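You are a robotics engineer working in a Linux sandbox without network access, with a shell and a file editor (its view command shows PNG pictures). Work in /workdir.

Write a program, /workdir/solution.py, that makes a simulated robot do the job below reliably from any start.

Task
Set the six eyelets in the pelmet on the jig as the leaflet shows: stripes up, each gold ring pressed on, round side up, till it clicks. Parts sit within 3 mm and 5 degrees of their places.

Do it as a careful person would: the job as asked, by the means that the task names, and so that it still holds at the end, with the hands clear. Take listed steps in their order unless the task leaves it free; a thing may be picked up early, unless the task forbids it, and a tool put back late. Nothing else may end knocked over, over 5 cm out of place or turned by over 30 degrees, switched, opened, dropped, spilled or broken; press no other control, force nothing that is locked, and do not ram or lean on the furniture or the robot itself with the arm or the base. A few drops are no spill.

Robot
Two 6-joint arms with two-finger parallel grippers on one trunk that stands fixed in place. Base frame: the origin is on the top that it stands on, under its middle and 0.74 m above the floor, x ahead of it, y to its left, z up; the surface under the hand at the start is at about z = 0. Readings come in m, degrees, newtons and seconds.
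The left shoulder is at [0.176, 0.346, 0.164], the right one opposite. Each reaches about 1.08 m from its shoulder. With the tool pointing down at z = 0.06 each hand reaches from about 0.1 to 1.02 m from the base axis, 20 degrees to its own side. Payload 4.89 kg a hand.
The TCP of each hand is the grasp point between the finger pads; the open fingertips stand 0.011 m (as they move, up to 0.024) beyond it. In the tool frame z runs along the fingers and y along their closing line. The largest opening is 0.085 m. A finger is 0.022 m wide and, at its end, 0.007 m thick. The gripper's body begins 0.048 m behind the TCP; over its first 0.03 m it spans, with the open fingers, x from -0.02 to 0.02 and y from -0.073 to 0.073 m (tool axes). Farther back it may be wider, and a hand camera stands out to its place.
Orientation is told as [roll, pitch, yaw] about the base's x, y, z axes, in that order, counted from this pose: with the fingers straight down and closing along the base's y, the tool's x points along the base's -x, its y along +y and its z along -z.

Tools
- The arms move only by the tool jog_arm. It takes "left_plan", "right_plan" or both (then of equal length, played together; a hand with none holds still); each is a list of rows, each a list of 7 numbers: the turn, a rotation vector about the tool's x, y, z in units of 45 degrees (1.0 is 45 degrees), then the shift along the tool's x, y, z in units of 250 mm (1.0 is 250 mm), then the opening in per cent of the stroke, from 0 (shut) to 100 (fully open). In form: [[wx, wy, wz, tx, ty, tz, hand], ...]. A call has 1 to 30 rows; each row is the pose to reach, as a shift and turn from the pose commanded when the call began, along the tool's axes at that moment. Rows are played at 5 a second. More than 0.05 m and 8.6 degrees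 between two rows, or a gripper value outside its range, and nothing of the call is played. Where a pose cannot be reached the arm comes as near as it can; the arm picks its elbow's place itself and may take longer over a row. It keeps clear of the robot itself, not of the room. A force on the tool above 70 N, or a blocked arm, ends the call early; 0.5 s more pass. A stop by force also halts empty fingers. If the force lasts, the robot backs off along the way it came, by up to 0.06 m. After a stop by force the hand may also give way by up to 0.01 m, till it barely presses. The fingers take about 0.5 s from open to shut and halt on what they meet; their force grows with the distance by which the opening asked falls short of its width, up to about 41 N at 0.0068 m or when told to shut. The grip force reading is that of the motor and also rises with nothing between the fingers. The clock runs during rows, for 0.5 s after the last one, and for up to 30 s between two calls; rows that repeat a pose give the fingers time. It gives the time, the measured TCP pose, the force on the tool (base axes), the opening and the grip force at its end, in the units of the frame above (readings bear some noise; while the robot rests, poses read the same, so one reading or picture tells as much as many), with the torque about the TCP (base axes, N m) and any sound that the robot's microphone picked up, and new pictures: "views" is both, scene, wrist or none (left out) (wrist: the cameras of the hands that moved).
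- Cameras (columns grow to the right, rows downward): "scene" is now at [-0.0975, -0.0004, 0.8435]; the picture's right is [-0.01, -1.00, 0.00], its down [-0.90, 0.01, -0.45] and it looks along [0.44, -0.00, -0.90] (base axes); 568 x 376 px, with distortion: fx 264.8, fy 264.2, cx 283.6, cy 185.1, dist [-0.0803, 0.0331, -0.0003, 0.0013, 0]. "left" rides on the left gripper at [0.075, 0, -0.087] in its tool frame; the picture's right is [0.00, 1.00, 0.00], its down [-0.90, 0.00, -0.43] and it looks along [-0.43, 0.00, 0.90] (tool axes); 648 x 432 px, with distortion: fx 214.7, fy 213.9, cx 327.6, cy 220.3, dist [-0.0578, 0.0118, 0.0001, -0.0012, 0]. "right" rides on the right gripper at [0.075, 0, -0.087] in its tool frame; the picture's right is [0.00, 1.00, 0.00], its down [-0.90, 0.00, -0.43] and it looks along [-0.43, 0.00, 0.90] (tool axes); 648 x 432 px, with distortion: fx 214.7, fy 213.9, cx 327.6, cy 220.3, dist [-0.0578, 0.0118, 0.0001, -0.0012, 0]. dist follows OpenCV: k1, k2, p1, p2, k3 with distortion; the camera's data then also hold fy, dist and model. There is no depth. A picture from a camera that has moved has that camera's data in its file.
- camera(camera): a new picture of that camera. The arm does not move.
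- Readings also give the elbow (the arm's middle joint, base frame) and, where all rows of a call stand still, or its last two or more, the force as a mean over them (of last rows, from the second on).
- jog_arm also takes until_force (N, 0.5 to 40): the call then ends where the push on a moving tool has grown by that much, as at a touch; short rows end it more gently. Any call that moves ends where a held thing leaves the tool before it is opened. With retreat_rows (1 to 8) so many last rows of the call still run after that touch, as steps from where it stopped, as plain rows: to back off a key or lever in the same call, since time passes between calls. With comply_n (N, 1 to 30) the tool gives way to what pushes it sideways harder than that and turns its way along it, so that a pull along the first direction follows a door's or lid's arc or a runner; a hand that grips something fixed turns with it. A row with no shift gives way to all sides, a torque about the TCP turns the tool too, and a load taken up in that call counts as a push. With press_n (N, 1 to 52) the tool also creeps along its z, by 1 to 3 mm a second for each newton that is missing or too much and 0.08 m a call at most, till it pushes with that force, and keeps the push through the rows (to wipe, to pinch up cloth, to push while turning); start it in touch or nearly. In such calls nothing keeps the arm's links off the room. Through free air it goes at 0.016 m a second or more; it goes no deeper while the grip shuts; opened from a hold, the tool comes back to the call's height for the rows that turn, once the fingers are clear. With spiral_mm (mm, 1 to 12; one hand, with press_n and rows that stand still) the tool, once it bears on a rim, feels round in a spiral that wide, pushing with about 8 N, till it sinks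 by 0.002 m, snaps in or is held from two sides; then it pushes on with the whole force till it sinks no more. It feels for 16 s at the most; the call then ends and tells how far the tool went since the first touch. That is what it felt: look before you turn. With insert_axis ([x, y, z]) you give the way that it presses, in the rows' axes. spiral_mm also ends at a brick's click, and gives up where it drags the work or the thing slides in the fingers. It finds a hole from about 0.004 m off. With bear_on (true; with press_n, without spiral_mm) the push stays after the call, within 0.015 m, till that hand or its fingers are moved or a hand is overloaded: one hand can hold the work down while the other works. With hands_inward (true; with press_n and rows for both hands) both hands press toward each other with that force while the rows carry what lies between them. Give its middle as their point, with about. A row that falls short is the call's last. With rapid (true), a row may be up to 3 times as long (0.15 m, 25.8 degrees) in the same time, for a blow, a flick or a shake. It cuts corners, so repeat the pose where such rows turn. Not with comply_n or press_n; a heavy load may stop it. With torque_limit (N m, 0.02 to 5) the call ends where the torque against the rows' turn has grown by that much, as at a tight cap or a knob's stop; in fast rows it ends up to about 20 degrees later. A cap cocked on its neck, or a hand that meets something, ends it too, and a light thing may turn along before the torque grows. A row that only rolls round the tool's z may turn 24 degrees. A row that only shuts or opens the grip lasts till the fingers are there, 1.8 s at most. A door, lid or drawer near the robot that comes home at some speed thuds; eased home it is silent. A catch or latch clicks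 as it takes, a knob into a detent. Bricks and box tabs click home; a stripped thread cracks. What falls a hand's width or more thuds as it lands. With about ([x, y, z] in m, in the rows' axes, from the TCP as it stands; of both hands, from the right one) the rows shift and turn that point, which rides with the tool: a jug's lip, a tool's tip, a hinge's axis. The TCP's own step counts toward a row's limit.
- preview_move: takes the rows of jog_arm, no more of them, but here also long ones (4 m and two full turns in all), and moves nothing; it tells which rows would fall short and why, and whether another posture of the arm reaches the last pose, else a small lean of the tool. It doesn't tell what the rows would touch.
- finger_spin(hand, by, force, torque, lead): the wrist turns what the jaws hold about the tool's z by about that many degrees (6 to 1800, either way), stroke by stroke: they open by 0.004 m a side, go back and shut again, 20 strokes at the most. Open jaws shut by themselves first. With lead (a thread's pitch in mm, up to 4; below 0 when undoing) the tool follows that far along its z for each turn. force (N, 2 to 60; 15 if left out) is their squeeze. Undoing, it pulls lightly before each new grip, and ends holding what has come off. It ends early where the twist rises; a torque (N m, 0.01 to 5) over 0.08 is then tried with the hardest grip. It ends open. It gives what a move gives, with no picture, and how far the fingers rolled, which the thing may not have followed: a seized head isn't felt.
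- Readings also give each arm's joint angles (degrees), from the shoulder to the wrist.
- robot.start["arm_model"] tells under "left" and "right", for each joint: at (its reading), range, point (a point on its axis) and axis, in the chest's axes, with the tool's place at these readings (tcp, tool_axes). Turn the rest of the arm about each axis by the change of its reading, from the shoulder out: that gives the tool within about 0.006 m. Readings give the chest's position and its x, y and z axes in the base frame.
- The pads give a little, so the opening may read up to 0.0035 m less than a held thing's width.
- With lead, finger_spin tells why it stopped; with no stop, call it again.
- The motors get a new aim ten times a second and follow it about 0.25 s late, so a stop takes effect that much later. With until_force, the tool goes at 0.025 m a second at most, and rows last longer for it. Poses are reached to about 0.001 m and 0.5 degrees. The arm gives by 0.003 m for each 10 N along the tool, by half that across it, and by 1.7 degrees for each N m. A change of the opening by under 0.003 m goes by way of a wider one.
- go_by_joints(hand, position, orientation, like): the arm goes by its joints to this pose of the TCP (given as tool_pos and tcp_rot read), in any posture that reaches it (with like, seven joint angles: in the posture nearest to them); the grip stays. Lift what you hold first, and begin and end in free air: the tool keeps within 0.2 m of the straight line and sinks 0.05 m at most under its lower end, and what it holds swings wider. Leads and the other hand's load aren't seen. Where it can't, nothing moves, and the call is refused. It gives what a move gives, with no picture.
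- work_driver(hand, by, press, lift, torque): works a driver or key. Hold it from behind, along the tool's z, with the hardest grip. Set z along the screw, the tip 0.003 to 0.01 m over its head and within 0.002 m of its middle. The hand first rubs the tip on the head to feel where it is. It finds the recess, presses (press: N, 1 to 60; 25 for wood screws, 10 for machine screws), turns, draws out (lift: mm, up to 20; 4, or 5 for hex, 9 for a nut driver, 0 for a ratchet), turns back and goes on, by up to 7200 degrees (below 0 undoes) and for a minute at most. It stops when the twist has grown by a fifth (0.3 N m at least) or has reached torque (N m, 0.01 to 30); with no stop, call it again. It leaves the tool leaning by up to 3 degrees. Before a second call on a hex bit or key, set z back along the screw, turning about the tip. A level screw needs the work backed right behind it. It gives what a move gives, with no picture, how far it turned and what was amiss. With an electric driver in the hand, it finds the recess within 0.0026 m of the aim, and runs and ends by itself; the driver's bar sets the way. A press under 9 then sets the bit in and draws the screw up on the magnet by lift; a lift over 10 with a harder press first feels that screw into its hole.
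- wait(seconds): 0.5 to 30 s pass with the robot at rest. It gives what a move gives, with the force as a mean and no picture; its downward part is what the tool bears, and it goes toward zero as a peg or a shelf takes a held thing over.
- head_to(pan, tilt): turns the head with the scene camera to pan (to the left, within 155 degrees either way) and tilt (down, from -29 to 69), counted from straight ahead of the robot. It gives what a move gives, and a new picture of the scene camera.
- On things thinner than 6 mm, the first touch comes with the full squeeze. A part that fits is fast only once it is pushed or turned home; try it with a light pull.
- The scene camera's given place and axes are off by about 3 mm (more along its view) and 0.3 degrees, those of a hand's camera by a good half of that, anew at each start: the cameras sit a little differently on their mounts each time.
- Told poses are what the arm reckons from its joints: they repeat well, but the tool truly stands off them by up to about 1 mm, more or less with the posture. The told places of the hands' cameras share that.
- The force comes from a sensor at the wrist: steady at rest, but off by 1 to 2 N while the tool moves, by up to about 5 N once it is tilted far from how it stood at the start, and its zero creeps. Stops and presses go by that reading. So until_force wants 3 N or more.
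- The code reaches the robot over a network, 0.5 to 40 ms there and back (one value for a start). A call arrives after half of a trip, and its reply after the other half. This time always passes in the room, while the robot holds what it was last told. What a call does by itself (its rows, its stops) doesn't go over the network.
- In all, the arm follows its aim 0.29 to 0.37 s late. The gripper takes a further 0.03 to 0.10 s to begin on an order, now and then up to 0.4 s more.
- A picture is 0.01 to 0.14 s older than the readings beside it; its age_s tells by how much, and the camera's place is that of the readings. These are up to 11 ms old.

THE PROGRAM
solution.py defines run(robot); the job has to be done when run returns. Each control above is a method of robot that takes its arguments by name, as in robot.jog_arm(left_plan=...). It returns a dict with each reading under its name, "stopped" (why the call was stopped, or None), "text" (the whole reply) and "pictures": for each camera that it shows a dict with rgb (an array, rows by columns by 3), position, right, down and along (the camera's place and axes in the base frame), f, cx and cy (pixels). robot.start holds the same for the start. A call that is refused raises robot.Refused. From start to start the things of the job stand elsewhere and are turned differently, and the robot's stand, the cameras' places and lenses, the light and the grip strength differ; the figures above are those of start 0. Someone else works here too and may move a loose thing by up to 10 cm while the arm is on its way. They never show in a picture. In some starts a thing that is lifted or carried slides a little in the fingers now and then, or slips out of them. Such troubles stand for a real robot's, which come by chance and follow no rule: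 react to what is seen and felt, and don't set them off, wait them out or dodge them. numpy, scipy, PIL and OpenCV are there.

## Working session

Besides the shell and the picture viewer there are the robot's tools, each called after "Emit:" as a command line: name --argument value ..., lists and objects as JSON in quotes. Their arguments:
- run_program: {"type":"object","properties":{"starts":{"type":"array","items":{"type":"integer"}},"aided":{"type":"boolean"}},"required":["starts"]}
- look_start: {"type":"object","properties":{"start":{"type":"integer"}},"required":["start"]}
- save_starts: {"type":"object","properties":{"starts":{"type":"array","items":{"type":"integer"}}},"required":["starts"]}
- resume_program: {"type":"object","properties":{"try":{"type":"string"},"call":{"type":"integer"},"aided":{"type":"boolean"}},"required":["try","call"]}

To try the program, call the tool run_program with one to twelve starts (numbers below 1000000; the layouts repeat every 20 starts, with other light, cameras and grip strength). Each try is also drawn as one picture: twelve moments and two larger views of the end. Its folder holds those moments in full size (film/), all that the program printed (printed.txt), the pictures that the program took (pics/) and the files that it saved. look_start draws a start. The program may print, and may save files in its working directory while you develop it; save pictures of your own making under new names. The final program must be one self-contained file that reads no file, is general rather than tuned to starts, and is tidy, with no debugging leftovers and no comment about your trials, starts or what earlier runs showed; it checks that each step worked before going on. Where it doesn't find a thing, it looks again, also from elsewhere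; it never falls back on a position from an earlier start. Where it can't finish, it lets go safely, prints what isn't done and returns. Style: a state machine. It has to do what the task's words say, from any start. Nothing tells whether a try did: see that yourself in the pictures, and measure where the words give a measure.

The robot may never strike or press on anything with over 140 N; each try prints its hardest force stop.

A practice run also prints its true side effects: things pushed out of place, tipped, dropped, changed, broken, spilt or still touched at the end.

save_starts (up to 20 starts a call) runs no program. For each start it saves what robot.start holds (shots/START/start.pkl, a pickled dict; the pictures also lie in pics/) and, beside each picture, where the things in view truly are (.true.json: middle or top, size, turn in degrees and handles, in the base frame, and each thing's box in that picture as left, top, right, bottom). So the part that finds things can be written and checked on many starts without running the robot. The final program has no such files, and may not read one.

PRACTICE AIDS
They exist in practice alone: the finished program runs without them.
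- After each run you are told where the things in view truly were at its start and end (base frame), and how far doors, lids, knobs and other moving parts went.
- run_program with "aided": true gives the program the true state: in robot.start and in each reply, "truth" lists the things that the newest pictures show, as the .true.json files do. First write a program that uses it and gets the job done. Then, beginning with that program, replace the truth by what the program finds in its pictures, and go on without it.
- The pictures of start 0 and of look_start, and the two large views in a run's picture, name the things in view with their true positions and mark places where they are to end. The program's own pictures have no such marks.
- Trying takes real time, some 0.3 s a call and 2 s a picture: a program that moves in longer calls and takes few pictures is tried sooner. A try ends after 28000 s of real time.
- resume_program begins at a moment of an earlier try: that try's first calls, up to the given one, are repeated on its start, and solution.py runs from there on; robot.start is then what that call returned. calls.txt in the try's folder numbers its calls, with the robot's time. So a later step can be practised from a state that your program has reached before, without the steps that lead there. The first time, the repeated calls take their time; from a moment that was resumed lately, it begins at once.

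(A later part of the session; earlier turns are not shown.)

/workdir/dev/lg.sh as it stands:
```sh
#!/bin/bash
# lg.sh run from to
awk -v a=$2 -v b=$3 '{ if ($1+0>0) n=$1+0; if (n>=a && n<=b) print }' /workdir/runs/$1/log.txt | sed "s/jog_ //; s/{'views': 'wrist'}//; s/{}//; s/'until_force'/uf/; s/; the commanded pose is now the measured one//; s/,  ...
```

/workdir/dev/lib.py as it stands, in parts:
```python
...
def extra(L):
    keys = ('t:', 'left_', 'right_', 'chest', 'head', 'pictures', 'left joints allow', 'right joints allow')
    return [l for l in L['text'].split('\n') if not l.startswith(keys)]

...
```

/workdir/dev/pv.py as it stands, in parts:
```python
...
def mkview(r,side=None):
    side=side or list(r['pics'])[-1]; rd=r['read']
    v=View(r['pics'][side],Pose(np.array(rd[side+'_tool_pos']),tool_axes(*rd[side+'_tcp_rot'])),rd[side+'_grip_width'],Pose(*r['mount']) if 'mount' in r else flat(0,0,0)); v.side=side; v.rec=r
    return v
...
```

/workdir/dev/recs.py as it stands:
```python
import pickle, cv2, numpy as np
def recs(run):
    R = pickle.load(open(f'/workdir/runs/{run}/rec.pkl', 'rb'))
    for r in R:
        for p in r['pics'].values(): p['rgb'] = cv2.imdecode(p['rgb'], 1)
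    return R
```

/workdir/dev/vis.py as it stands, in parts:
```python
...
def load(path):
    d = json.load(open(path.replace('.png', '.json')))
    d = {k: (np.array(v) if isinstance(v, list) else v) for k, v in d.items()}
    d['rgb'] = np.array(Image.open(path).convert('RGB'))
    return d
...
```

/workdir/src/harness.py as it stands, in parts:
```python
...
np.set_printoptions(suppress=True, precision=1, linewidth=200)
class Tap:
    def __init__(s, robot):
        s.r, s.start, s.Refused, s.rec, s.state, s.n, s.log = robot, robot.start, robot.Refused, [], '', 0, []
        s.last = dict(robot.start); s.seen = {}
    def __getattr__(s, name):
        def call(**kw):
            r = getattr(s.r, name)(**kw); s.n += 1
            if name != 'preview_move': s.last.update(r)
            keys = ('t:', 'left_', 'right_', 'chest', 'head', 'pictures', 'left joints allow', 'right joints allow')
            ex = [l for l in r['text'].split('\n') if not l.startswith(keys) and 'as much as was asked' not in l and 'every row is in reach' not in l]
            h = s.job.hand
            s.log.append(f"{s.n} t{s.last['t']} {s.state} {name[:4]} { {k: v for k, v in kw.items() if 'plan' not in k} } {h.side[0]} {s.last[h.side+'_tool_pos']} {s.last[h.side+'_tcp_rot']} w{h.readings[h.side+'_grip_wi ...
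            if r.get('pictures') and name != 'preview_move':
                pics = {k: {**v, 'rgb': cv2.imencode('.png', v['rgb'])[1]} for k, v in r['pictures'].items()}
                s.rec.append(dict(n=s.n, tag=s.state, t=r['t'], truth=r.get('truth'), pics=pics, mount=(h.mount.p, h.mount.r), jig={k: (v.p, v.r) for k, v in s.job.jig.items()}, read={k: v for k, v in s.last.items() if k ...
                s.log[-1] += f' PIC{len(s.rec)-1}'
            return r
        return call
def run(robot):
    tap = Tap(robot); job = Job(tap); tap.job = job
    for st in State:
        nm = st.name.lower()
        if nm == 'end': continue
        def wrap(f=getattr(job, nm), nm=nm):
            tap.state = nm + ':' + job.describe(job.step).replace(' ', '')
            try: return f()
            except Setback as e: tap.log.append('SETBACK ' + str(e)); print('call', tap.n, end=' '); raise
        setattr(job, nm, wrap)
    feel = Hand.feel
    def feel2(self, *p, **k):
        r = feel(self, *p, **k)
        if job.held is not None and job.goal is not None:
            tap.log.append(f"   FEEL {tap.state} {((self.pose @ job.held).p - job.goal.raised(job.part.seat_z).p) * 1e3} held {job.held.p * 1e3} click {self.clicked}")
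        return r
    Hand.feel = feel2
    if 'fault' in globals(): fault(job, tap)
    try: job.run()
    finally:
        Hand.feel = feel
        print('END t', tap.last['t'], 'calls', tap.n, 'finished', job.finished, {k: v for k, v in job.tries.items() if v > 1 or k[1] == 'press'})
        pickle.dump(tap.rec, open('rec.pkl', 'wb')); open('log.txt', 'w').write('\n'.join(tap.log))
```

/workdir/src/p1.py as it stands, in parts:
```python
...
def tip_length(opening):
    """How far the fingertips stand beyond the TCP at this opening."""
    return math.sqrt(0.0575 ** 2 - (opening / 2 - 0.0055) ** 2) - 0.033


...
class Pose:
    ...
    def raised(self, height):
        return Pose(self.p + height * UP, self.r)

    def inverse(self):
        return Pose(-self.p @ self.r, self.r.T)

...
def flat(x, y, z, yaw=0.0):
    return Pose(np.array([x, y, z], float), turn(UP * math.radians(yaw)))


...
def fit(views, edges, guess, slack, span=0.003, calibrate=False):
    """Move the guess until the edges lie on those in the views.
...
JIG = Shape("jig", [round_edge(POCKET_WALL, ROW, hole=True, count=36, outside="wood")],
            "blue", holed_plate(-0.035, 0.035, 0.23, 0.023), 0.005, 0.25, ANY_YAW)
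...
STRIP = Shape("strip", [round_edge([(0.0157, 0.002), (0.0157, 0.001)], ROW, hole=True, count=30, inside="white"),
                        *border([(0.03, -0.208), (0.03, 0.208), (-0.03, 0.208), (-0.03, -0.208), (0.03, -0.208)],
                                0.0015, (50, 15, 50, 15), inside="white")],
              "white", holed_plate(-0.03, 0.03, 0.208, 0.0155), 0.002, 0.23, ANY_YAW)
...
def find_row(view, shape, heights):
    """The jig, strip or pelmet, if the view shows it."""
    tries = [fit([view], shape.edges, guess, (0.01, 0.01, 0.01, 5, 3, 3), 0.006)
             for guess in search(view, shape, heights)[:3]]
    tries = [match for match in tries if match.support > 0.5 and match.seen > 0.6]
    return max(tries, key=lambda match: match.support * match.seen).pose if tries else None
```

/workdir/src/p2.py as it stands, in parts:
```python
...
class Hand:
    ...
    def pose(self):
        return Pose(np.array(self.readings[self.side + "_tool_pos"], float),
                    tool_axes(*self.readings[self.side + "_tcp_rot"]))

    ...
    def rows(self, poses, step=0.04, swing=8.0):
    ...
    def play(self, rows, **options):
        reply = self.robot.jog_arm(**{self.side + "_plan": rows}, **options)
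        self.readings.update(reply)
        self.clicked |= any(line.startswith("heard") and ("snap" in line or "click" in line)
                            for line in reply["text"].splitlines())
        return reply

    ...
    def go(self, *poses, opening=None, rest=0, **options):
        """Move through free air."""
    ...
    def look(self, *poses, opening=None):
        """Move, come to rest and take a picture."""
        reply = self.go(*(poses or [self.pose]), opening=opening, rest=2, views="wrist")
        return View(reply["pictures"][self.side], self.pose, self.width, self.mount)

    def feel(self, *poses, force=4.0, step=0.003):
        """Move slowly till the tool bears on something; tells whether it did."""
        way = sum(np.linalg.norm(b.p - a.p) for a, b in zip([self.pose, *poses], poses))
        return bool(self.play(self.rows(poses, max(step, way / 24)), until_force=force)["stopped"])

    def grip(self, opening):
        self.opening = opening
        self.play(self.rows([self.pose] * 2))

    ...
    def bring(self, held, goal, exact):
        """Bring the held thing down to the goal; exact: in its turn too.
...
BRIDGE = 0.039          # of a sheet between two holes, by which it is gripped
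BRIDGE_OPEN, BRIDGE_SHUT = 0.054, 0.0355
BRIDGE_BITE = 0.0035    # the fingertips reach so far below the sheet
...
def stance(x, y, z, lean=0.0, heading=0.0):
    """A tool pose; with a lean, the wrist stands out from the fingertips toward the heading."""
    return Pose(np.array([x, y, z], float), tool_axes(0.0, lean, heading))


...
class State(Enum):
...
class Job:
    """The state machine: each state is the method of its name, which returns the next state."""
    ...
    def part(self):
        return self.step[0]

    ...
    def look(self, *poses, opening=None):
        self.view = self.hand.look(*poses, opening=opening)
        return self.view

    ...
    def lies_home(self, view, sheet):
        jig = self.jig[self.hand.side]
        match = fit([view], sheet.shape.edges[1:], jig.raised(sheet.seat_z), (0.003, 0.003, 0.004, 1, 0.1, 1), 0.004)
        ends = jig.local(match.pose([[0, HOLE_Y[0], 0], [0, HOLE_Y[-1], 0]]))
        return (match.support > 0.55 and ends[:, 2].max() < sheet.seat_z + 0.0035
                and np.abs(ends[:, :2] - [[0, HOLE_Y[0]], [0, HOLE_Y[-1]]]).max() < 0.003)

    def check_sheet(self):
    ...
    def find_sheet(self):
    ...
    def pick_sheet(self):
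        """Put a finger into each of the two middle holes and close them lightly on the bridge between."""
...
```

View /workdir/v/a.png

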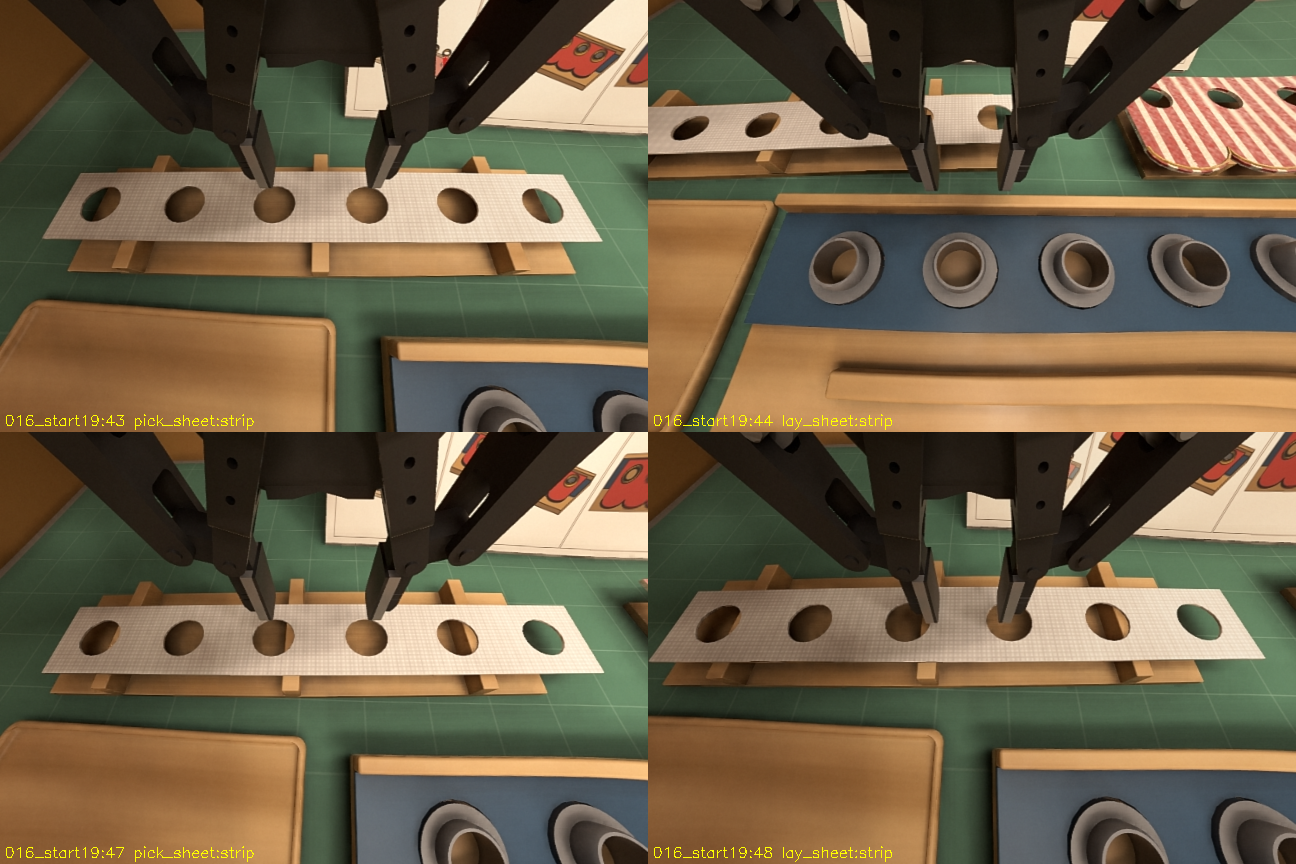

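```bash
cd /workdir && python - <<'E'
s=open('src/harness.py').read()
s=s.replace('''    tap = Tap(robot); job = Job(tap); tap.job = job
''','''    tap = Tap(robot)
    if 'RESUME' in globals():
        tap.start = {**RESUME['read'], **robot.start, 'arm_model': {'left': {'point': [[.06, .42, 0]]}, 'right': {'point': [[.06, -.42, 0]]}}, 'chest position': [0, 0, 0]}
    job = Job(tap); tap.job = job
    if 'RESUME' in globals():
        job.jig = {k: Pose(np.array(p), np.array(r)) for k, (p, r) in RESUME['jig'].items()}
        for k, (p, r) in RESUME['mount'].items(): job.hands[k].mount = Pose(np.array(p), np.array(r))
        job.steps = job.steps[RESUME['first']:RESUME['last']]; job.hand = job.hands[RESUME['side']]
        job.make_room = lambda: State.NEXT_STEP
        if RESUME['last'] < 14: job.check_all = lambda: State.LEAVE
''')
s=s.replace("    try: job.run()","    try: experiment(job, tap) if 'experiment' in globals() else job.run()")
s=s.replace("            if name != 'preview_move': s.last.update(r)","            if name != 'preview_move': s.last.update(r)\n            if r.get('truth'): s.truth = r['truth']")
s=s.replace("F{s.last[h.side+'_contact_force']} ","F{s.last[h.side+'_contact_force']} g{s.last[h.side+'_finger_force']} ")
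s=s.replace("class Tap:\n","class Tap:\n    def where(s, name): return [(t['centre'], t['yaw'], t['tilt']) for t in s.truth if t['name'].endswith(name)]\n")
open('src/harness.py','w').write(s)
E
cat > dev/mk.py <<'E'
# mk.py run first last side [extra.py]: solution.py for resume_program
import sys,subprocess; sys.path.insert(0,'/workdir/dev')
import pickle
run,first,last,side=sys.argv[1:5]
R=pickle.load(open(f'/workdir/runs/{run}/rec.pkl','rb'))
mount={list(r['pics'])[-1]:tuple(a.tolist() for a in r['mount']) for r in R if not r['tag'].startswith('find_jig')}
if 'right' not in mount:
    sys.path.insert(0,'/workdir/src'); from pv import *
    V=[mkview(r) for r in recs(run)[:5]]; J=Pose(*R[-1]['jig']['right'])
    fit(V,JIG.edges,J,(0.01,0.01,0.0003,0.01,0.01,3),0.005,calibrate=True); m=V[0].told.inverse()@V[0].camera; mount['right']=(m.p.tolist(),m.r.tolist())
D=dict(read={},jig={k:tuple(a.tolist() for a in v) for k,v in R[-1]['jig'].items()},mount=mount,first=int(first),last=int(last),side=side)
src=''.join(open('/workdir/src/'+f).read() for f in ['p1.py','p2.py','harness.py']+sys.argv[5:])
open('/workdir/solution.py','w').write(src+f'\nRESUME = {D!r}\n')
E
cat > src/x3.py <<'E'
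def experiment(job, tap):
    h = job.hand; rd = h.readings
    def locate():
        s = find_row(job.look(stance(0.394, 0.264, 0.085), opening=BRIDGE_OPEN), STRIP, (0.024,))
        print('  seen', s.p * 1e3, round(s.yaw, 1), tap.where('strip')); return flat(*s.p, s.yaw)
    def trial(name, grasp, opening, shut, shift=0):
        print(name); s = locate(); tool = s @ grasp
        h.go(tool.raised(0.025), opening=opening); h.bring(flat(0, 0, 0), tool.raised(0.012), exact=True)
        hit = h.feel(h.pose.raised(tool.p[2] - h.pose.p[2]))
        h.grip(shut); print('  hit', hit, 'w', h.width, rd['left_contact_force'], rd['left_wrist_torque'], rd['left_finger_force'])
        if shift:
            for k in range(3):
                h.play(h.rows([Pose(h.pose.p + [0, shift / 3, 0], h.pose.r)], 0.003)); print('  w', h.width, h.pose.p[2], rd['left_contact_force'])
        low = h.pose
        r = h.play(h.rows([low.raised(0.025), Pose(low.p + [-.03, 0, .025], low.r), low.raised(0.025), low.raised(0.025)]), views='wrist')
        print('  lifted', r['stopped'], h.width, tap.where('strip'))
        h.play(h.rows([low.raised(0.002)], 0.01)); h.grip(opening); h.go(h.pose.raised(0.03))
    z = tip_length(BRIDGE) - BRIDGE_BITE
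    trial('pair -1', stance(0, -0.07, z), BRIDGE_OPEN, BRIDGE_SHUT)
    trial('pair +1', stance(0, 0.07, z), BRIDGE_OPEN, BRIDGE_SHUT)
    trial('across', stance(0, -0.005, tip_length(0.06) - 0.004, 0, -90), 0.075, 0.057)
    trial('harder', stance(0, 0, z - 0.0), BRIDGE_OPEN, 0.033)
    trial('drag', stance(0, 0, z), BRIDGE_OPEN, BRIDGE_SHUT, 0.02)
    locate()
E
python dev/mk.py 016_start19 6 7 left x3.py
```

```text
(no output)
```

Emit:
resume_program --try "016_start19" --call 116 --aided true

```text
start 19: the program ran to its end; ended at 268 s after 59 calls; force stops 0; side effects: none; picture: runs/017_start19/film.png
truly, at the start (base frame, m): buckram strip middle [0.403, 0.284, 0.025], turned -88.0 degrees; striped pelmet middle [0.408, -0.242, 0.026], turned -89.0 degrees; eyelet collar middle [0.214, 0.456, 0.014], turned -90.0 degrees; eyelet collar middle [0.214, 0.383, 0.014], turned -90.0 degrees; eyelet collar middle [0.214, 0.31, 0.014], turned -90.0 degrees; eyelet collar middle [0.286, 0.456, 0.014], turned -90.0 degrees; eyelet collar middle [0.286, 0.383, 0.014], turned -90.0 degrees; eyelet collar middle [0.286, 0.31, 0.014], turned -90.0 degrees; eyelet ring middle [0.202, -0.301, 0.009], turned -86.0 degrees; eyelet ring middle [0.206, -0.374, 0.009], turned -86.0 degrees; eyelet ring middle [0.211, -0.447, 0.009], turned -86.0 degrees; eyelet ring middle [0.273, -0.297, 0.009], turned -86.0 degrees; eyelet ring middle [0.278, -0.37, 0.009], turned -86.0 degrees; eyelet ring middle [0.283, -0.442, 0.009], turned -86.0 degrees; buckram rest middle [0.403, 0.284, 0.012], turned -88.0 degrees; leaflet middle [0.616, 0.05, 0.133], turned -91.0 degrees
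truly, at the end (base frame, m): buckram strip middle [0.395, 0.273, 0.025], turned -88.0 degrees; striped pelmet middle [0.408, -0.242, 0.026], turned -89.0 degrees; eyelet collar middle [0.27, 0.185, 0.029], turned -106.0 degrees; eyelet collar middle [0.27, 0.045, 0.029], turned -106.0 degrees; eyelet collar middle [0.27, -0.095, 0.029], turned -83.0 degrees; eyelet collar middle [0.27, 0.115, 0.029], turned -132.0 degrees; eyelet collar middle [0.27, -0.024, 0.029], turned -110.0 degrees; eyelet collar middle [0.27, -0.165, 0.029], turned -94.0 degrees; eyelet ring middle [0.202, -0.301, 0.009], turned -86.0 degrees; eyelet ring middle [0.206, -0.374, 0.009], turned -86.0 degrees; eyelet ring middle [0.211, -0.447, 0.009], turned -86.0 degrees; eyelet ring middle [0.273, -0.297, 0.009], turned -86.0 degrees; eyelet ring middle [0.278, -0.37, 0.009], turned -86.0 degrees; eyelet ring middle [0.283, -0.442, 0.009], turned -86.0 degrees; buckram rest middle [0.403, 0.284, 0.012], turned -88.0 degrees; back ring tray middle [0.25, 0.383, 0.005], turned -90.0 degrees
pair -1
  seen [394.  262.4  24.5] 1.8 [([0.394, 0.263, 0.025], -88.0, 0)]
  hit False w 0.0381 [0.2, 0.0, 0.4] [-0.01, 0.05, 0.01] 6.7
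  lifted None 0.0381 [([0.394, 0.262, 0.05], -88.0, 0)]
pair +1
  seen [394.1 262.2  24.4] 1.6 [([0.395, 0.263, 0.025], -88.0, 0)]
  hit False w 0.0381 [-0.3, 0.1, 0.4] [-0.03, -0.03, 0.02] 5.3
  lifted None 0.0381 [([0.395, 0.263, 0.05], -88.0, 0)]
across
  seen [394.3 261.6  24.3] 1.6 [([0.395, 0.263, 0.025], -88.0, 0)]
  hit False w 0.0598 [-0.3, -0.3, 0.3] [0.03, -0.06, 0.01] 4.6
  lifted None 0.0598 [([0.394, 0.262, 0.049], -88.0, 0)]
harder
  seen [393.8 261.8  24.4] 1.6 [([0.394, 0.263, 0.025], -88.0, 0)]
  hit False w 0.0354 [-0.6, 4.6, 13.7] [0.22, 0.08, -0.03] 7.3
  lifted stopped in row 3 (left hand): the held thing left the tool; the commanded pose is now the measured one 0.032 [([0.394, 0.263, 0.025], -88.0, 0)]
drag
  seen [393.7 262.3  24.4] 1.6 [([0.394, 0.263, 0.025], -88.0, 0)]
  hit False w 0.0367 [-1.8, 3.0, 9.4] [0.16, -0.05, 0.0] 4.9
  w 0.0371 0.0482 [-2.8, -9.0, 13.6]
  w 0.0357 0.0489 [-0.1, 1.0, 2.6]
  w 0.0357 0.0485 [-0.9, -2.4, 3.1]
  lifted None 0.0354 [([0.395, 0.273, 0.025], -88.0, 0)]
  seen [394.2 272.3  24.3] 1.5 [([0.395, 0.273, 0.025], -88.0, 0)]
END t 268.1 calls 59 finished False {}
```

```bash
cd /workdir && dev/lg.sh 016_start12 70 84; echo; dev/lg.sh 016_start15 215 226; echo; dev/lg.sh 016_start17 64 78; cd dev; python - <<'E'
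from recs import *
for run,a,b,nm in (('016_start12',70,80,'collar'),('016_start15',215,226,'ring'),('016_start17',62,74,'collar')):
  for i,r in enumerate(recs(run)):
    if a<=r['n']<=b: print(run,i,r['n'],[(t['centre'],t['tilt']) for t in r['truth'] if t['name'].endswith(nm) and (abs(t['centre'][0]-.27)>.002 or t['centre'][2]<.02)])
E
```

```text
70 t121.0 pick_part:collar4 prev  l [0.3388,0.3401,0.1101] [0.0,30.1,0.0] w0.0605 F[0.1,1.2,1.0] 
71 t122.7 pick_part:collar4  l [0.2891,0.3851,0.0784] [0.1,29.8,-8.2] w0.0524 F[0.4,1.2,1.1]  PIC29
72 t125.4 pick_part:collar4 {uf: 5.0} l [0.2895,0.3853,0.0403] [-0.3,30.1,-8.9] w0.0443 F[0.5,1.6,0.8] 
73 t126.6 pick_part:collar4  l [0.2895,0.3852,0.0403] [-0.3,30.1,-8.9] w0.0 F[0.5,1.6,1.2] 
SETBACK the fingers did not close on it
74 t128.0 recover:collar4  l [0.2895,0.3852,0.0402] [-0.3,30.1,-8.9] w0.044 F[0.6,1.6,1.2] 
75 t128.0 recover:collar4 prev  l [0.2895,0.3852,0.0402] [-0.3,30.1,-8.9] w0.044 F[0.6,1.6,1.2] 
76 t129.2 recover:collar4  l [0.2893,0.3845,0.1098] [-0.2,29.9,-8.9] w0.044 F[-0.2,1.4,0.0] 
77 t132.0 check_pocket:collar4  l [0.2745,0.0418,0.0806] [0.2,30.2,-30.0] w0.0601 F[0.2,1.3,0.8]  PIC30
78 t134.8 find_part:collar4  l [0.3395,0.3404,0.1094] [-0.1,30.2,0.2] w0.0601 F[0.8,1.4,0.9]  PIC31
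79 t134.8 pick_part:collar4 prev  l [0.3395,0.3404,0.1094] [-0.1,30.2,0.2] w0.0601 F[0.8,1.4,0.9] 
80 t136.9 pick_part:collar4  l [0.2567,0.3123,0.078] [-0.1,29.9,-29.1] w0.0521 F[0.4,1.4,2.0]  PIC32
81 t139.3 pick_part:collar4 {uf: 5.0} l [0.257,0.3119,0.0401] [-0.2,30.0,-28.6] w0.044 F[0.4,1.1,1.5] 
82 t140.7 pick_part:collar4  l [0.2571,0.3119,0.0402] [-0.1,30.0,-28.6] w0.0301 F[0.0,1.0,0.9] 
83 t143.5 set_part:collar4  l [0.2733,0.0414,0.0827] [0.1,30.1,-30.0] w0.0301 F[0.2,1.7,1.0]  PIC33
84 t144.3 set_part:collar4  l [0.276,0.0426,0.0671] [0.1,30.1,-29.9] w0.0301 F[0.3,1.6,1.5] 

215 t342.1 pick_part:ring2 prev  r [0.3396,-0.3405,0.1111] [-0.1,30.1,-0.1] w0.0604 F[-0.6,0.6,-1.1] 
216 t343.9 pick_part:ring2  r [0.2872,-0.4284,0.0763] [-0.1,30.0,-2.5] w0.0643 F[-0.1,0.4,-0.8]  PIC78
217 t346.6 pick_part:ring2 {uf: 5.0} r [0.2871,-0.4295,0.0309] [-0.1,30.0,-2.5] w0.0564 F[-1.3,0.8,1.5] 
218 t348.1 pick_part:ring2  r [0.2875,-0.4298,0.0309] [0.2,29.8,-2.3] w0.0 F[0.0,0.1,2.7] 
SETBACK the fingers did not close on it
219 t349.5 recover:ring2  r [0.2869,-0.4295,0.0302] [0.3,29.7,-2.3] w0.0559 F[-1.2,0.6,-0.9] 
220 t349.5 recover:ring2 prev  r [0.2869,-0.4295,0.0302] [0.3,29.7,-2.3] w0.0559 F[-1.2,0.6,-0.9] 
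221 t350.8 recover:ring2  r [0.2865,-0.4293,0.1101] [0.2,29.5,-2.3] w0.0559 F[-1.1,0.0,-1.0] 
222 t353.7 check_barrel:ring2  r [0.2746,-0.0925,0.0845] [0.3,30.4,30.1] w0.06 F[-1.2,-0.3,-0.2]  PIC79
223 t356.3 find_part:ring2  r [0.3401,-0.3402,0.1109] [-0.3,29.7,0.0] w0.06 F[-1.2,0.3,-1.0]  PIC80
224 t356.3 pick_part:ring2 prev  r [0.3401,-0.3402,0.1109] [-0.3,29.7,0.0] w0.06 F[-1.2,0.3,-1.0] 
225 t358.0 pick_part:ring2  r [0.2602,-0.3358,0.0765] [0.2,30.3,22.8] w0.064 F[-1.1,0.2,0.1]  PIC81
226 t360.8 pick_part:ring2 {uf: 5.0} r [0.259,-0.3353,0.0312] [0.2,29.7,22.7] w0.0559 F[-0.9,0.4,0.0] 

64 t122.1 pick_part:collar4 {uf: 5.0} l [0.2305,0.3313,0.0411] [0.1,30.2,-27.7] w0.0446 F[-1.2,0.5,-1.2] 
65 t124.0 pick_part:collar4  l [0.2306,0.3313,0.041] [0.1,30.2,-27.4] w0.03 F[-0.6,0.8,-0.8] 
66 t128.0 set_part:collar4  l [0.2739,0.0418,0.0839] [-0.1,30.0,-30.1] w0.0 F[-0.7,0.8,-1.6] ['stopped in row 12 (left hand): the held thing left the tool'] PIC29
SETBACK the left hand was stopped: stopped in row 12 (left hand): the held thing left the tool
67 t129.5 recover:collar4  l [0.2739,0.0418,0.0838] [-0.1,30.0,-30.1] w0.0436 F[-0.5,0.7,-1.3] 
68 t129.5 recover:collar4 prev  l [0.2739,0.0418,0.0838] [-0.1,30.0,-30.1] w0.0436 F[-0.5,0.7,-1.3] 
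69 t130.5 recover:collar4  l [0.2741,0.0418,0.1102] [-0.1,30.0,-30.1] w0.0436 F[0.1,-0.1,-2.3] 
70 t131.8 check_pocket:collar4  l [0.2744,0.0424,0.0823] [-0.1,30.0,-30.1] w0.0597 F[-0.7,0.2,-1.1]  PIC30
71 t131.8 pick_part:collar4 prev  l [0.2744,0.0424,0.0823] [-0.1,30.0,-30.1] w0.0597 F[-0.7,0.2,-1.1] 
72 t133.4 pick_part:collar4  l [0.2767,0.0411,0.0828] [-5.2,34.2,-42.8] w0.0515 F[-0.8,0.2,-1.5]  PIC31
73 t135.6 pick_part:collar4 {uf: 5.0} l [0.2772,0.0407,0.0563] [-6.0,34.5,-43.2] w0.0436 F[0.1,0.9,-1.0] 
74 t136.9 pick_part:collar4  l [0.2773,0.0407,0.0563] [-6.0,34.5,-43.2] w0.03 F[0.1,0.7,-0.9] 
75 t138.6 set_part:collar4  l [0.2755,0.0422,0.0835] [-0.2,30.3,-30.1] w0.0297 F[-0.4,0.8,-2.0]  PIC32
76 t139.5 set_part:collar4  l [0.2751,0.042,0.066] [-0.2,30.3,-30.1] w0.0297 F[-0.5,0.3,-1.5] 
77 t140.3 set_part:collar4  l [0.2761,0.0419,0.0651] [-0.1,30.3,-30.1] w0.0297 F[-0.4,0.0,-1.5] 
78 t141.2 set_part:collar4  l [0.2754,0.0423,0.0619] [-0.1,30.3,-30.1] w0.0297 F[-0.2,0.3,-1.3] 
016_start12 29 71 [([0.206, 0.453, 0.014], 0), ([0.278, 0.459, 0.014], 0), ([0.284, 0.387, 0.014], 0)]
016_start12 30 77 [([0.206, 0.453, 0.014], 0), ([0.278, 0.459, 0.014], 0), ([0.253, 0.316, 0.014], 0)]
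016_start12 31 78 [([0.206, 0.453, 0.014], 0), ([0.278, 0.459, 0.014], 0), ([0.253, 0.316, 0.014], 0)]
016_start12 32 80 [([0.206, 0.453, 0.014], 0), ([0.278, 0.459, 0.014], 0), ([0.253, 0.316, 0.014], 0)]
016_start15 78 216 [([0.21, -0.428, 0.009], 0), ([0.282, -0.429, 0.009], 0)]
016_start15 79 222 [([0.21, -0.429, 0.009], 0), ([0.255, -0.338, 0.009], 0)]
016_start15 80 223 [([0.21, -0.429, 0.009], 0), ([0.255, -0.338, 0.009], 0)]
016_start15 81 225 [([0.21, -0.429, 0.009], 0), ([0.255, -0.338, 0.009], 0)]
016_start17 28 63 [([0.225, 0.334, 0.014], 0), ([0.295, 0.466, 0.014], 0), ([0.297, 0.393, 0.014], 0)]
016_start17 29 66 [([0.295, 0.466, 0.014], 0), ([0.297, 0.393, 0.014], 0)]
016_start17 30 70 [([0.295, 0.466, 0.014], 0), ([0.297, 0.393, 0.014], 0)]
016_start17 31 72 [([0.295, 0.466, 0.014], 0), ([0.297, 0.393, 0.014], 0)]
```

```bash
cd /workdir && grep -n "lay_sheet" runs/016_start18/log.txt | head -3 | cut -c1-120; grep -m1 check_sheet runs/016_start18/log.txt | cut -c1-60; cat > src/x3.py <<'E'
def experiment(job, tap):
    for k in range(2):
        job.check_sheet(); job.find_sheet(); job.pick_sheet()
        h = job.hand; rd = h.readings; shape = job.part.shape; name = shape.name
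        off = job.goal @ flat(0.035, 0.05 * h.sign, 0, 2)
        h.go(h.pose.raised(0.03), off.raised(0.032) @ job.held.inverse())
        h.grip(BRIDGE_OPEN); job.held = None; h.go(h.pose.raised(0.03))
        def locate():
            s = find_row(job.look(job.goal @ stance(0.01, 0, 0.085), opening=0.063), shape, (0.03, 0.04))
            print('  seen', s.p * 1e3, round(s.yaw, 1), round(s.tilt, 1), tap.where(name)); return s
        def slide(to, force):
            s = locate(); grasp = stance(0, 0.035, tip_length(0.063) + 0.003)
            level = flat(*s.p, s.yaw)
            h.go((level @ grasp).raised(0.008)); hit = h.feel((level @ grasp).raised(-0.004), force=force, step=0.002)
            f0 = rd[h.side + '_contact_force']; z = h.pose.p[2]
            held = h.pose.inverse() @ level
            goal = Pose(np.append(to.p[:2], s.p[2]), to.r) @ held.inverse()
            r = h.play(h.rows([goal], 0.004), press_n=force)
            print('  to', to.p * 1e3, round(to.yaw, 1), 'hit', hit, z, f0, '->', h.pose.p[2], rd[h.side + '_contact_force'], r['stopped'])
            h.go(h.pose.raised(0.02))
        slide(job.goal @ flat(0.035, 0.0, 0, 0), 4)
        slide(job.goal @ flat(0.012, 0.0, 0, -1), 4)
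        slide(job.goal, 4)
        s = locate()
        if not job.lies_home(job.view, job.part): slide(job.goal, 4); locate()
        job.steps.pop(0)
E
python dev/mk.py 016_start18 6 8 left x3.py
```

```text
114:108 t187.6 lay_sheet:strip jog_ {'views': 'wrist'} l [0.27, 0.01, 0.0717] [0.1, 0.5, 0.0] w0.038 F[-0.3, -0.5, -0.5]
115:109 t188.5 lay_sheet:strip jog_ {} l [0.2702, 0.0103, 0.0697] [0.1, 0.5, 0.0] w0.038 F[-0.5, 0.1, -0.6] 
116:110 t189.3 lay_sheet:strip jog_ {} l [0.2703, 0.0098, 0.0667] [-0.5, 0.1, 0.0] w0.038 F[0.1, -0.2, -0.4] 
100 t174.0 check_sheet:strip jog_ {'views': 'wrist'} l [0.27
```

Emit:
resume_program --try "016_start18" --call 100 --aided true

```text
start 18: the program crashed; ended at 270 s after 56 calls; force stops 0; side effects: none; picture: runs/018_start18/film.png
truly, at the start (base frame, m): buckram strip middle [0.419, 0.289, 0.025], turned -85.0 degrees; striped pelmet middle [0.42, -0.235, 0.026], turned -91.0 degrees; eyelet collar middle [0.205, 0.448, 0.014], turned -89.0 degrees; eyelet collar middle [0.207, 0.375, 0.014], turned -89.0 degrees; eyelet collar middle [0.208, 0.302, 0.014], turned -89.0 degrees; eyelet collar middle [0.277, 0.449, 0.014], turned -89.0 degrees; eyelet collar middle [0.279, 0.376, 0.014], turned -89.0 degrees; eyelet collar middle [0.28, 0.303, 0.014], turned -89.0 degrees; eyelet ring middle [0.211, -0.288, 0.009], turned -87.0 degrees; eyelet ring middle [0.215, -0.361, 0.009], turned -87.0 degrees; eyelet ring middle [0.219, -0.434, 0.009], turned -87.0 degrees; eyelet ring middle [0.282, -0.284, 0.009], turned -87.0 degrees; eyelet ring middle [0.287, -0.357, 0.009], turned -87.0 degrees; eyelet ring middle [0.291, -0.43, 0.009], turned -87.0 degrees; leaflet middle [0.613, 0.032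, 0.133], turned -89.0 degrees; pelmet rest middle [0.42, -0.235, 0.012], turned -91.0 degrees
truly, at the end (base frame, m): buckram strip middle [0.251, 0.062, 0.038], turned -91.0 degrees; striped pelmet middle [0.254, 0.01, 0.042], turned -90.0 degrees; eyelet collar middle [0.269, 0.186, 0.029], turned -133.0 degrees; eyelet collar middle [0.269, 0.046, 0.029], turned -102.0 degrees; eyelet collar middle [0.269, -0.094, 0.029], turned -81.0 degrees; eyelet collar middle [0.269, 0.116, 0.029], turned -130.0 degrees; eyelet collar middle [0.269, -0.024, 0.029], turned -108.0 degrees; eyelet collar middle [0.27, -0.164, 0.029], turned -90.0 degrees; eyelet ring middle [0.211, -0.288, 0.009], turned -87.0 degrees; eyelet ring middle [0.215, -0.361, 0.009], turned -87.0 degrees; eyelet ring middle [0.219, -0.434, 0.009], turned -87.0 degrees; eyelet ring middle [0.282, -0.284, 0.009], turned -87.0 degrees; eyelet ring middle [0.287, -0.357, 0.009], turned -87.0 degrees; eyelet ring middle [0.291, -0.43, 0.009], turned -87.0 degrees; eyelet setting jig middle [0.245, 0.01, 0.019], turned -90.0 degrees; buckram rest middle [0.419, 0.289, 0.012], turned -85.0 degrees
  seen [304.4  60.   38.2] 2.0 0.5 [([0.305, 0.06, 0.039], -88.0, 1)]
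  to [305.2  10.4  20.9] 0.0 hit True 0.0581 [-0.6, 0.2, 0.7] -> 0.0558 [-0.4, 0.7, 0.7] None
  seen [305.5  42.9  38.2] 1.9 0.5 [([0.306, 0.042, 0.039], -88.0, 1)]
  to [282.2  10.4  20.9] -1.0 hit True 0.0584 [-0.4, 0.3, 1.3] -> 0.0586 [0.6, 1.2, 3.1] None
  seen [289.5  23.9  38.6] 0.9 0.6 [([0.29, 0.024, 0.039], -89.0, 1)]
  to [270.2  10.4  20.9] 0.0 hit True 0.0583 [-0.2, 0.0, 0.6] -> 0.0586 [1.3, 1.0, 2.8] None
  seen [274.3  15.1  38.6] 1.1 0.0 [([0.274, 0.015, 0.04], -89.0, 0)]
  seen [274.3  15.3  38.6] 1.1 0.1 [([0.274, 0.015, 0.04], -89.0, 0)]
  to [270.2  10.4  20.9] 0.0 hit True 0.0585 [-0.7, -0.3, 0.4] -> 0.0582 [1.0, 2.3, 5.7] None
  seen [271.7  12.3  38.6] 0.5 0.1 [([0.272, 0.012, 0.04], -89.0, 0)]
  seen [304.7 -39.8  39.5] 1.0 2.8 [([0.277, -0.04, 0.042], -89.0, 3)]
  to [304.5   9.3  20.7] 0.0 hit True 0.0605 [1.1, -0.6, 1.8] -> 0.0609 [0.6, -2.2, 3.7] None
  seen [305.5   3.1  41. ] 0.7 0.2 [([0.278, 0.003, 0.042], -89.0, 0)]
  to [281.5   9.3  20.7] -1.0 hit True 0.061 [0.2, 0.5, 1.7] -> 0.0615 [3.0, -0.8, 5.2] None
END t 269.6 calls 56 finished False {}
Traceback (most recent call last):
  File "solution.py", line 1022, in run
    try: experiment(job, tap) if 'experiment' in globals() else job.run()
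         ~~~~~~~~~~^^^^^^^^^^
  File "solution.py", line 1049, in experiment
    slide(job.goal, 4)
    ~~~~~^^^^^^^^^^^^^
  File "solution.py", line 1038, in slide
    s = locate(); grasp = stance(0, 0.035, tip_length(0.063) + 0.003)
  File "solution.py", line 1036, in locate
    print('  seen', s.p * 1e3, round(s.yaw, 1), round(s.tilt, 1), tap.where(name)); return s
                    ^^^
AttributeError: 'NoneType' object has no attribute 'p'
```

```bash
cd /workdir && python - <<'E'
s=open('src/x3.py').read()
s=s.replace("r = h.play(h.rows([goal], 0.004), press_n=force)","r = h.play(h.rows([h.pose] * 4 + [goal] * 2, 0.003), press_n=force)")
s=s.replace("force=force, step=0.002","force=4, step=0.002")
s=s.replace("0, 0), 4)","0, 0), 10)").replace("0, -1), 4)","0, -1), 7)").replace("slide(job.goal, 4)","slide(job.goal, 10)")
s=s.replace("if not job.lies_home(job.view, job.part): slide(job.goal, 10); locate()","for _ in range(3):\n            if not job.lies_home(job.view, job.part): slide(job.goal, 10); locate()")
open('src/x3.py','w').write(s)
E
python dev/mk.py 016_start18 6 8 left x3.py
```

```text
(no output)
```

Emit:
resume_program --try "016_start18" --call 100 --aided true

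```text
start 18: the program crashed; ended at 202 s after 16 calls; force stops 0; side effects: none; picture: runs/019_start18/film.png
truly, at the start (base frame, m): buckram strip middle [0.419, 0.289, 0.025], turned -85.0 degrees; striped pelmet middle [0.42, -0.235, 0.026], turned -91.0 degrees; eyelet collar middle [0.205, 0.448, 0.014], turned -89.0 degrees; eyelet collar middle [0.207, 0.375, 0.014], turned -89.0 degrees; eyelet collar middle [0.208, 0.302, 0.014], turned -89.0 degrees; eyelet collar middle [0.277, 0.449, 0.014], turned -89.0 degrees; eyelet collar middle [0.279, 0.376, 0.014], turned -89.0 degrees; eyelet collar middle [0.28, 0.303, 0.014], turned -89.0 degrees; eyelet ring middle [0.211, -0.288, 0.009], turned -87.0 degrees; eyelet ring middle [0.215, -0.361, 0.009], turned -87.0 degrees; eyelet ring middle [0.219, -0.434, 0.009], turned -87.0 degrees; eyelet ring middle [0.282, -0.284, 0.009], turned -87.0 degrees; eyelet ring middle [0.287, -0.357, 0.009], turned -87.0 degrees; eyelet ring middle [0.291, -0.43, 0.009], turned -87.0 degrees; leaflet middle [0.613, 0.032, 0.133], turned -89.0 degrees; pelmet rest middle [0.42, -0.235, 0.012], turned -91.0 degrees
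truly, at the end (base frame, m): buckram strip middle [0.307, 0.028, 0.039], turned -88.0 degrees; striped pelmet middle [0.42, -0.235, 0.026], turned -91.0 degrees; eyelet collar middle [0.271, 0.184, 0.029], turned -136.0 degrees; eyelet collar middle [0.271, 0.044, 0.029], turned -103.0 degrees; eyelet collar middle [0.27, -0.096, 0.029], turned -81.0 degrees; eyelet collar middle [0.271, 0.114, 0.029], turned -130.0 degrees; eyelet collar middle [0.27, -0.026, 0.029], turned -109.0 degrees; eyelet collar middle [0.271, -0.166, 0.029], turned -91.0 degrees; eyelet ring middle [0.211, -0.288, 0.009], turned -87.0 degrees; eyelet ring middle [0.215, -0.361, 0.009], turned -87.0 degrees; eyelet ring middle [0.219, -0.434, 0.009], turned -87.0 degrees; eyelet ring middle [0.282, -0.284, 0.009], turned -87.0 degrees; eyelet ring middle [0.287, -0.357, 0.009], turned -87.0 degrees; eyelet ring middle [0.291, -0.43, 0.009], turned -87.0 degrees; eyelet setting jig middle [0.245, 0.01, 0.019], turned -90.0 degrees; front ring tray middle [0.251, -0.359, 0.005], turned -87.0 degrees
  seen [305.5  59.9  38.3] 2.2 0.6 [([0.306, 0.06, 0.039], -88.0, 1)]
  to [305.2  10.4  20.8] 0.0 hit True 0.0582 [-0.2, 0.5, 0.4] -> 0.0575 [-0.8, 4.4, 9.2] None
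END t 202.3 calls 16 finished False {}
Traceback (most recent call last):
  File "solution.py", line 1022, in run
    try: experiment(job, tap) if 'experiment' in globals() else job.run()
         ~~~~~~~~~~^^^^^^^^^^
  File "solution.py", line 1047, in experiment
    slide(job.goal @ flat(0.035, 0.0, 0, 0), 10)
    ~~~~~^^^^^^^^^^^^^^^^^^^^^^^^^^^^^^^^^^^^^^^
  File "solution.py", line 1046, in slide
    h.go(h.pose.raised(0.02))
    ~~~~^^^^^^^^^^^^^^^^^^^^^
  File "solution.py", line 438, in go
    raise Setback(f"the {self.side} hand was stopped: {reply['stopped']}")
<run_path>.Setback: the left hand was stopped: stopped in row 1 (left hand): the held thing left the tool; the commanded pose is now the measured one
```

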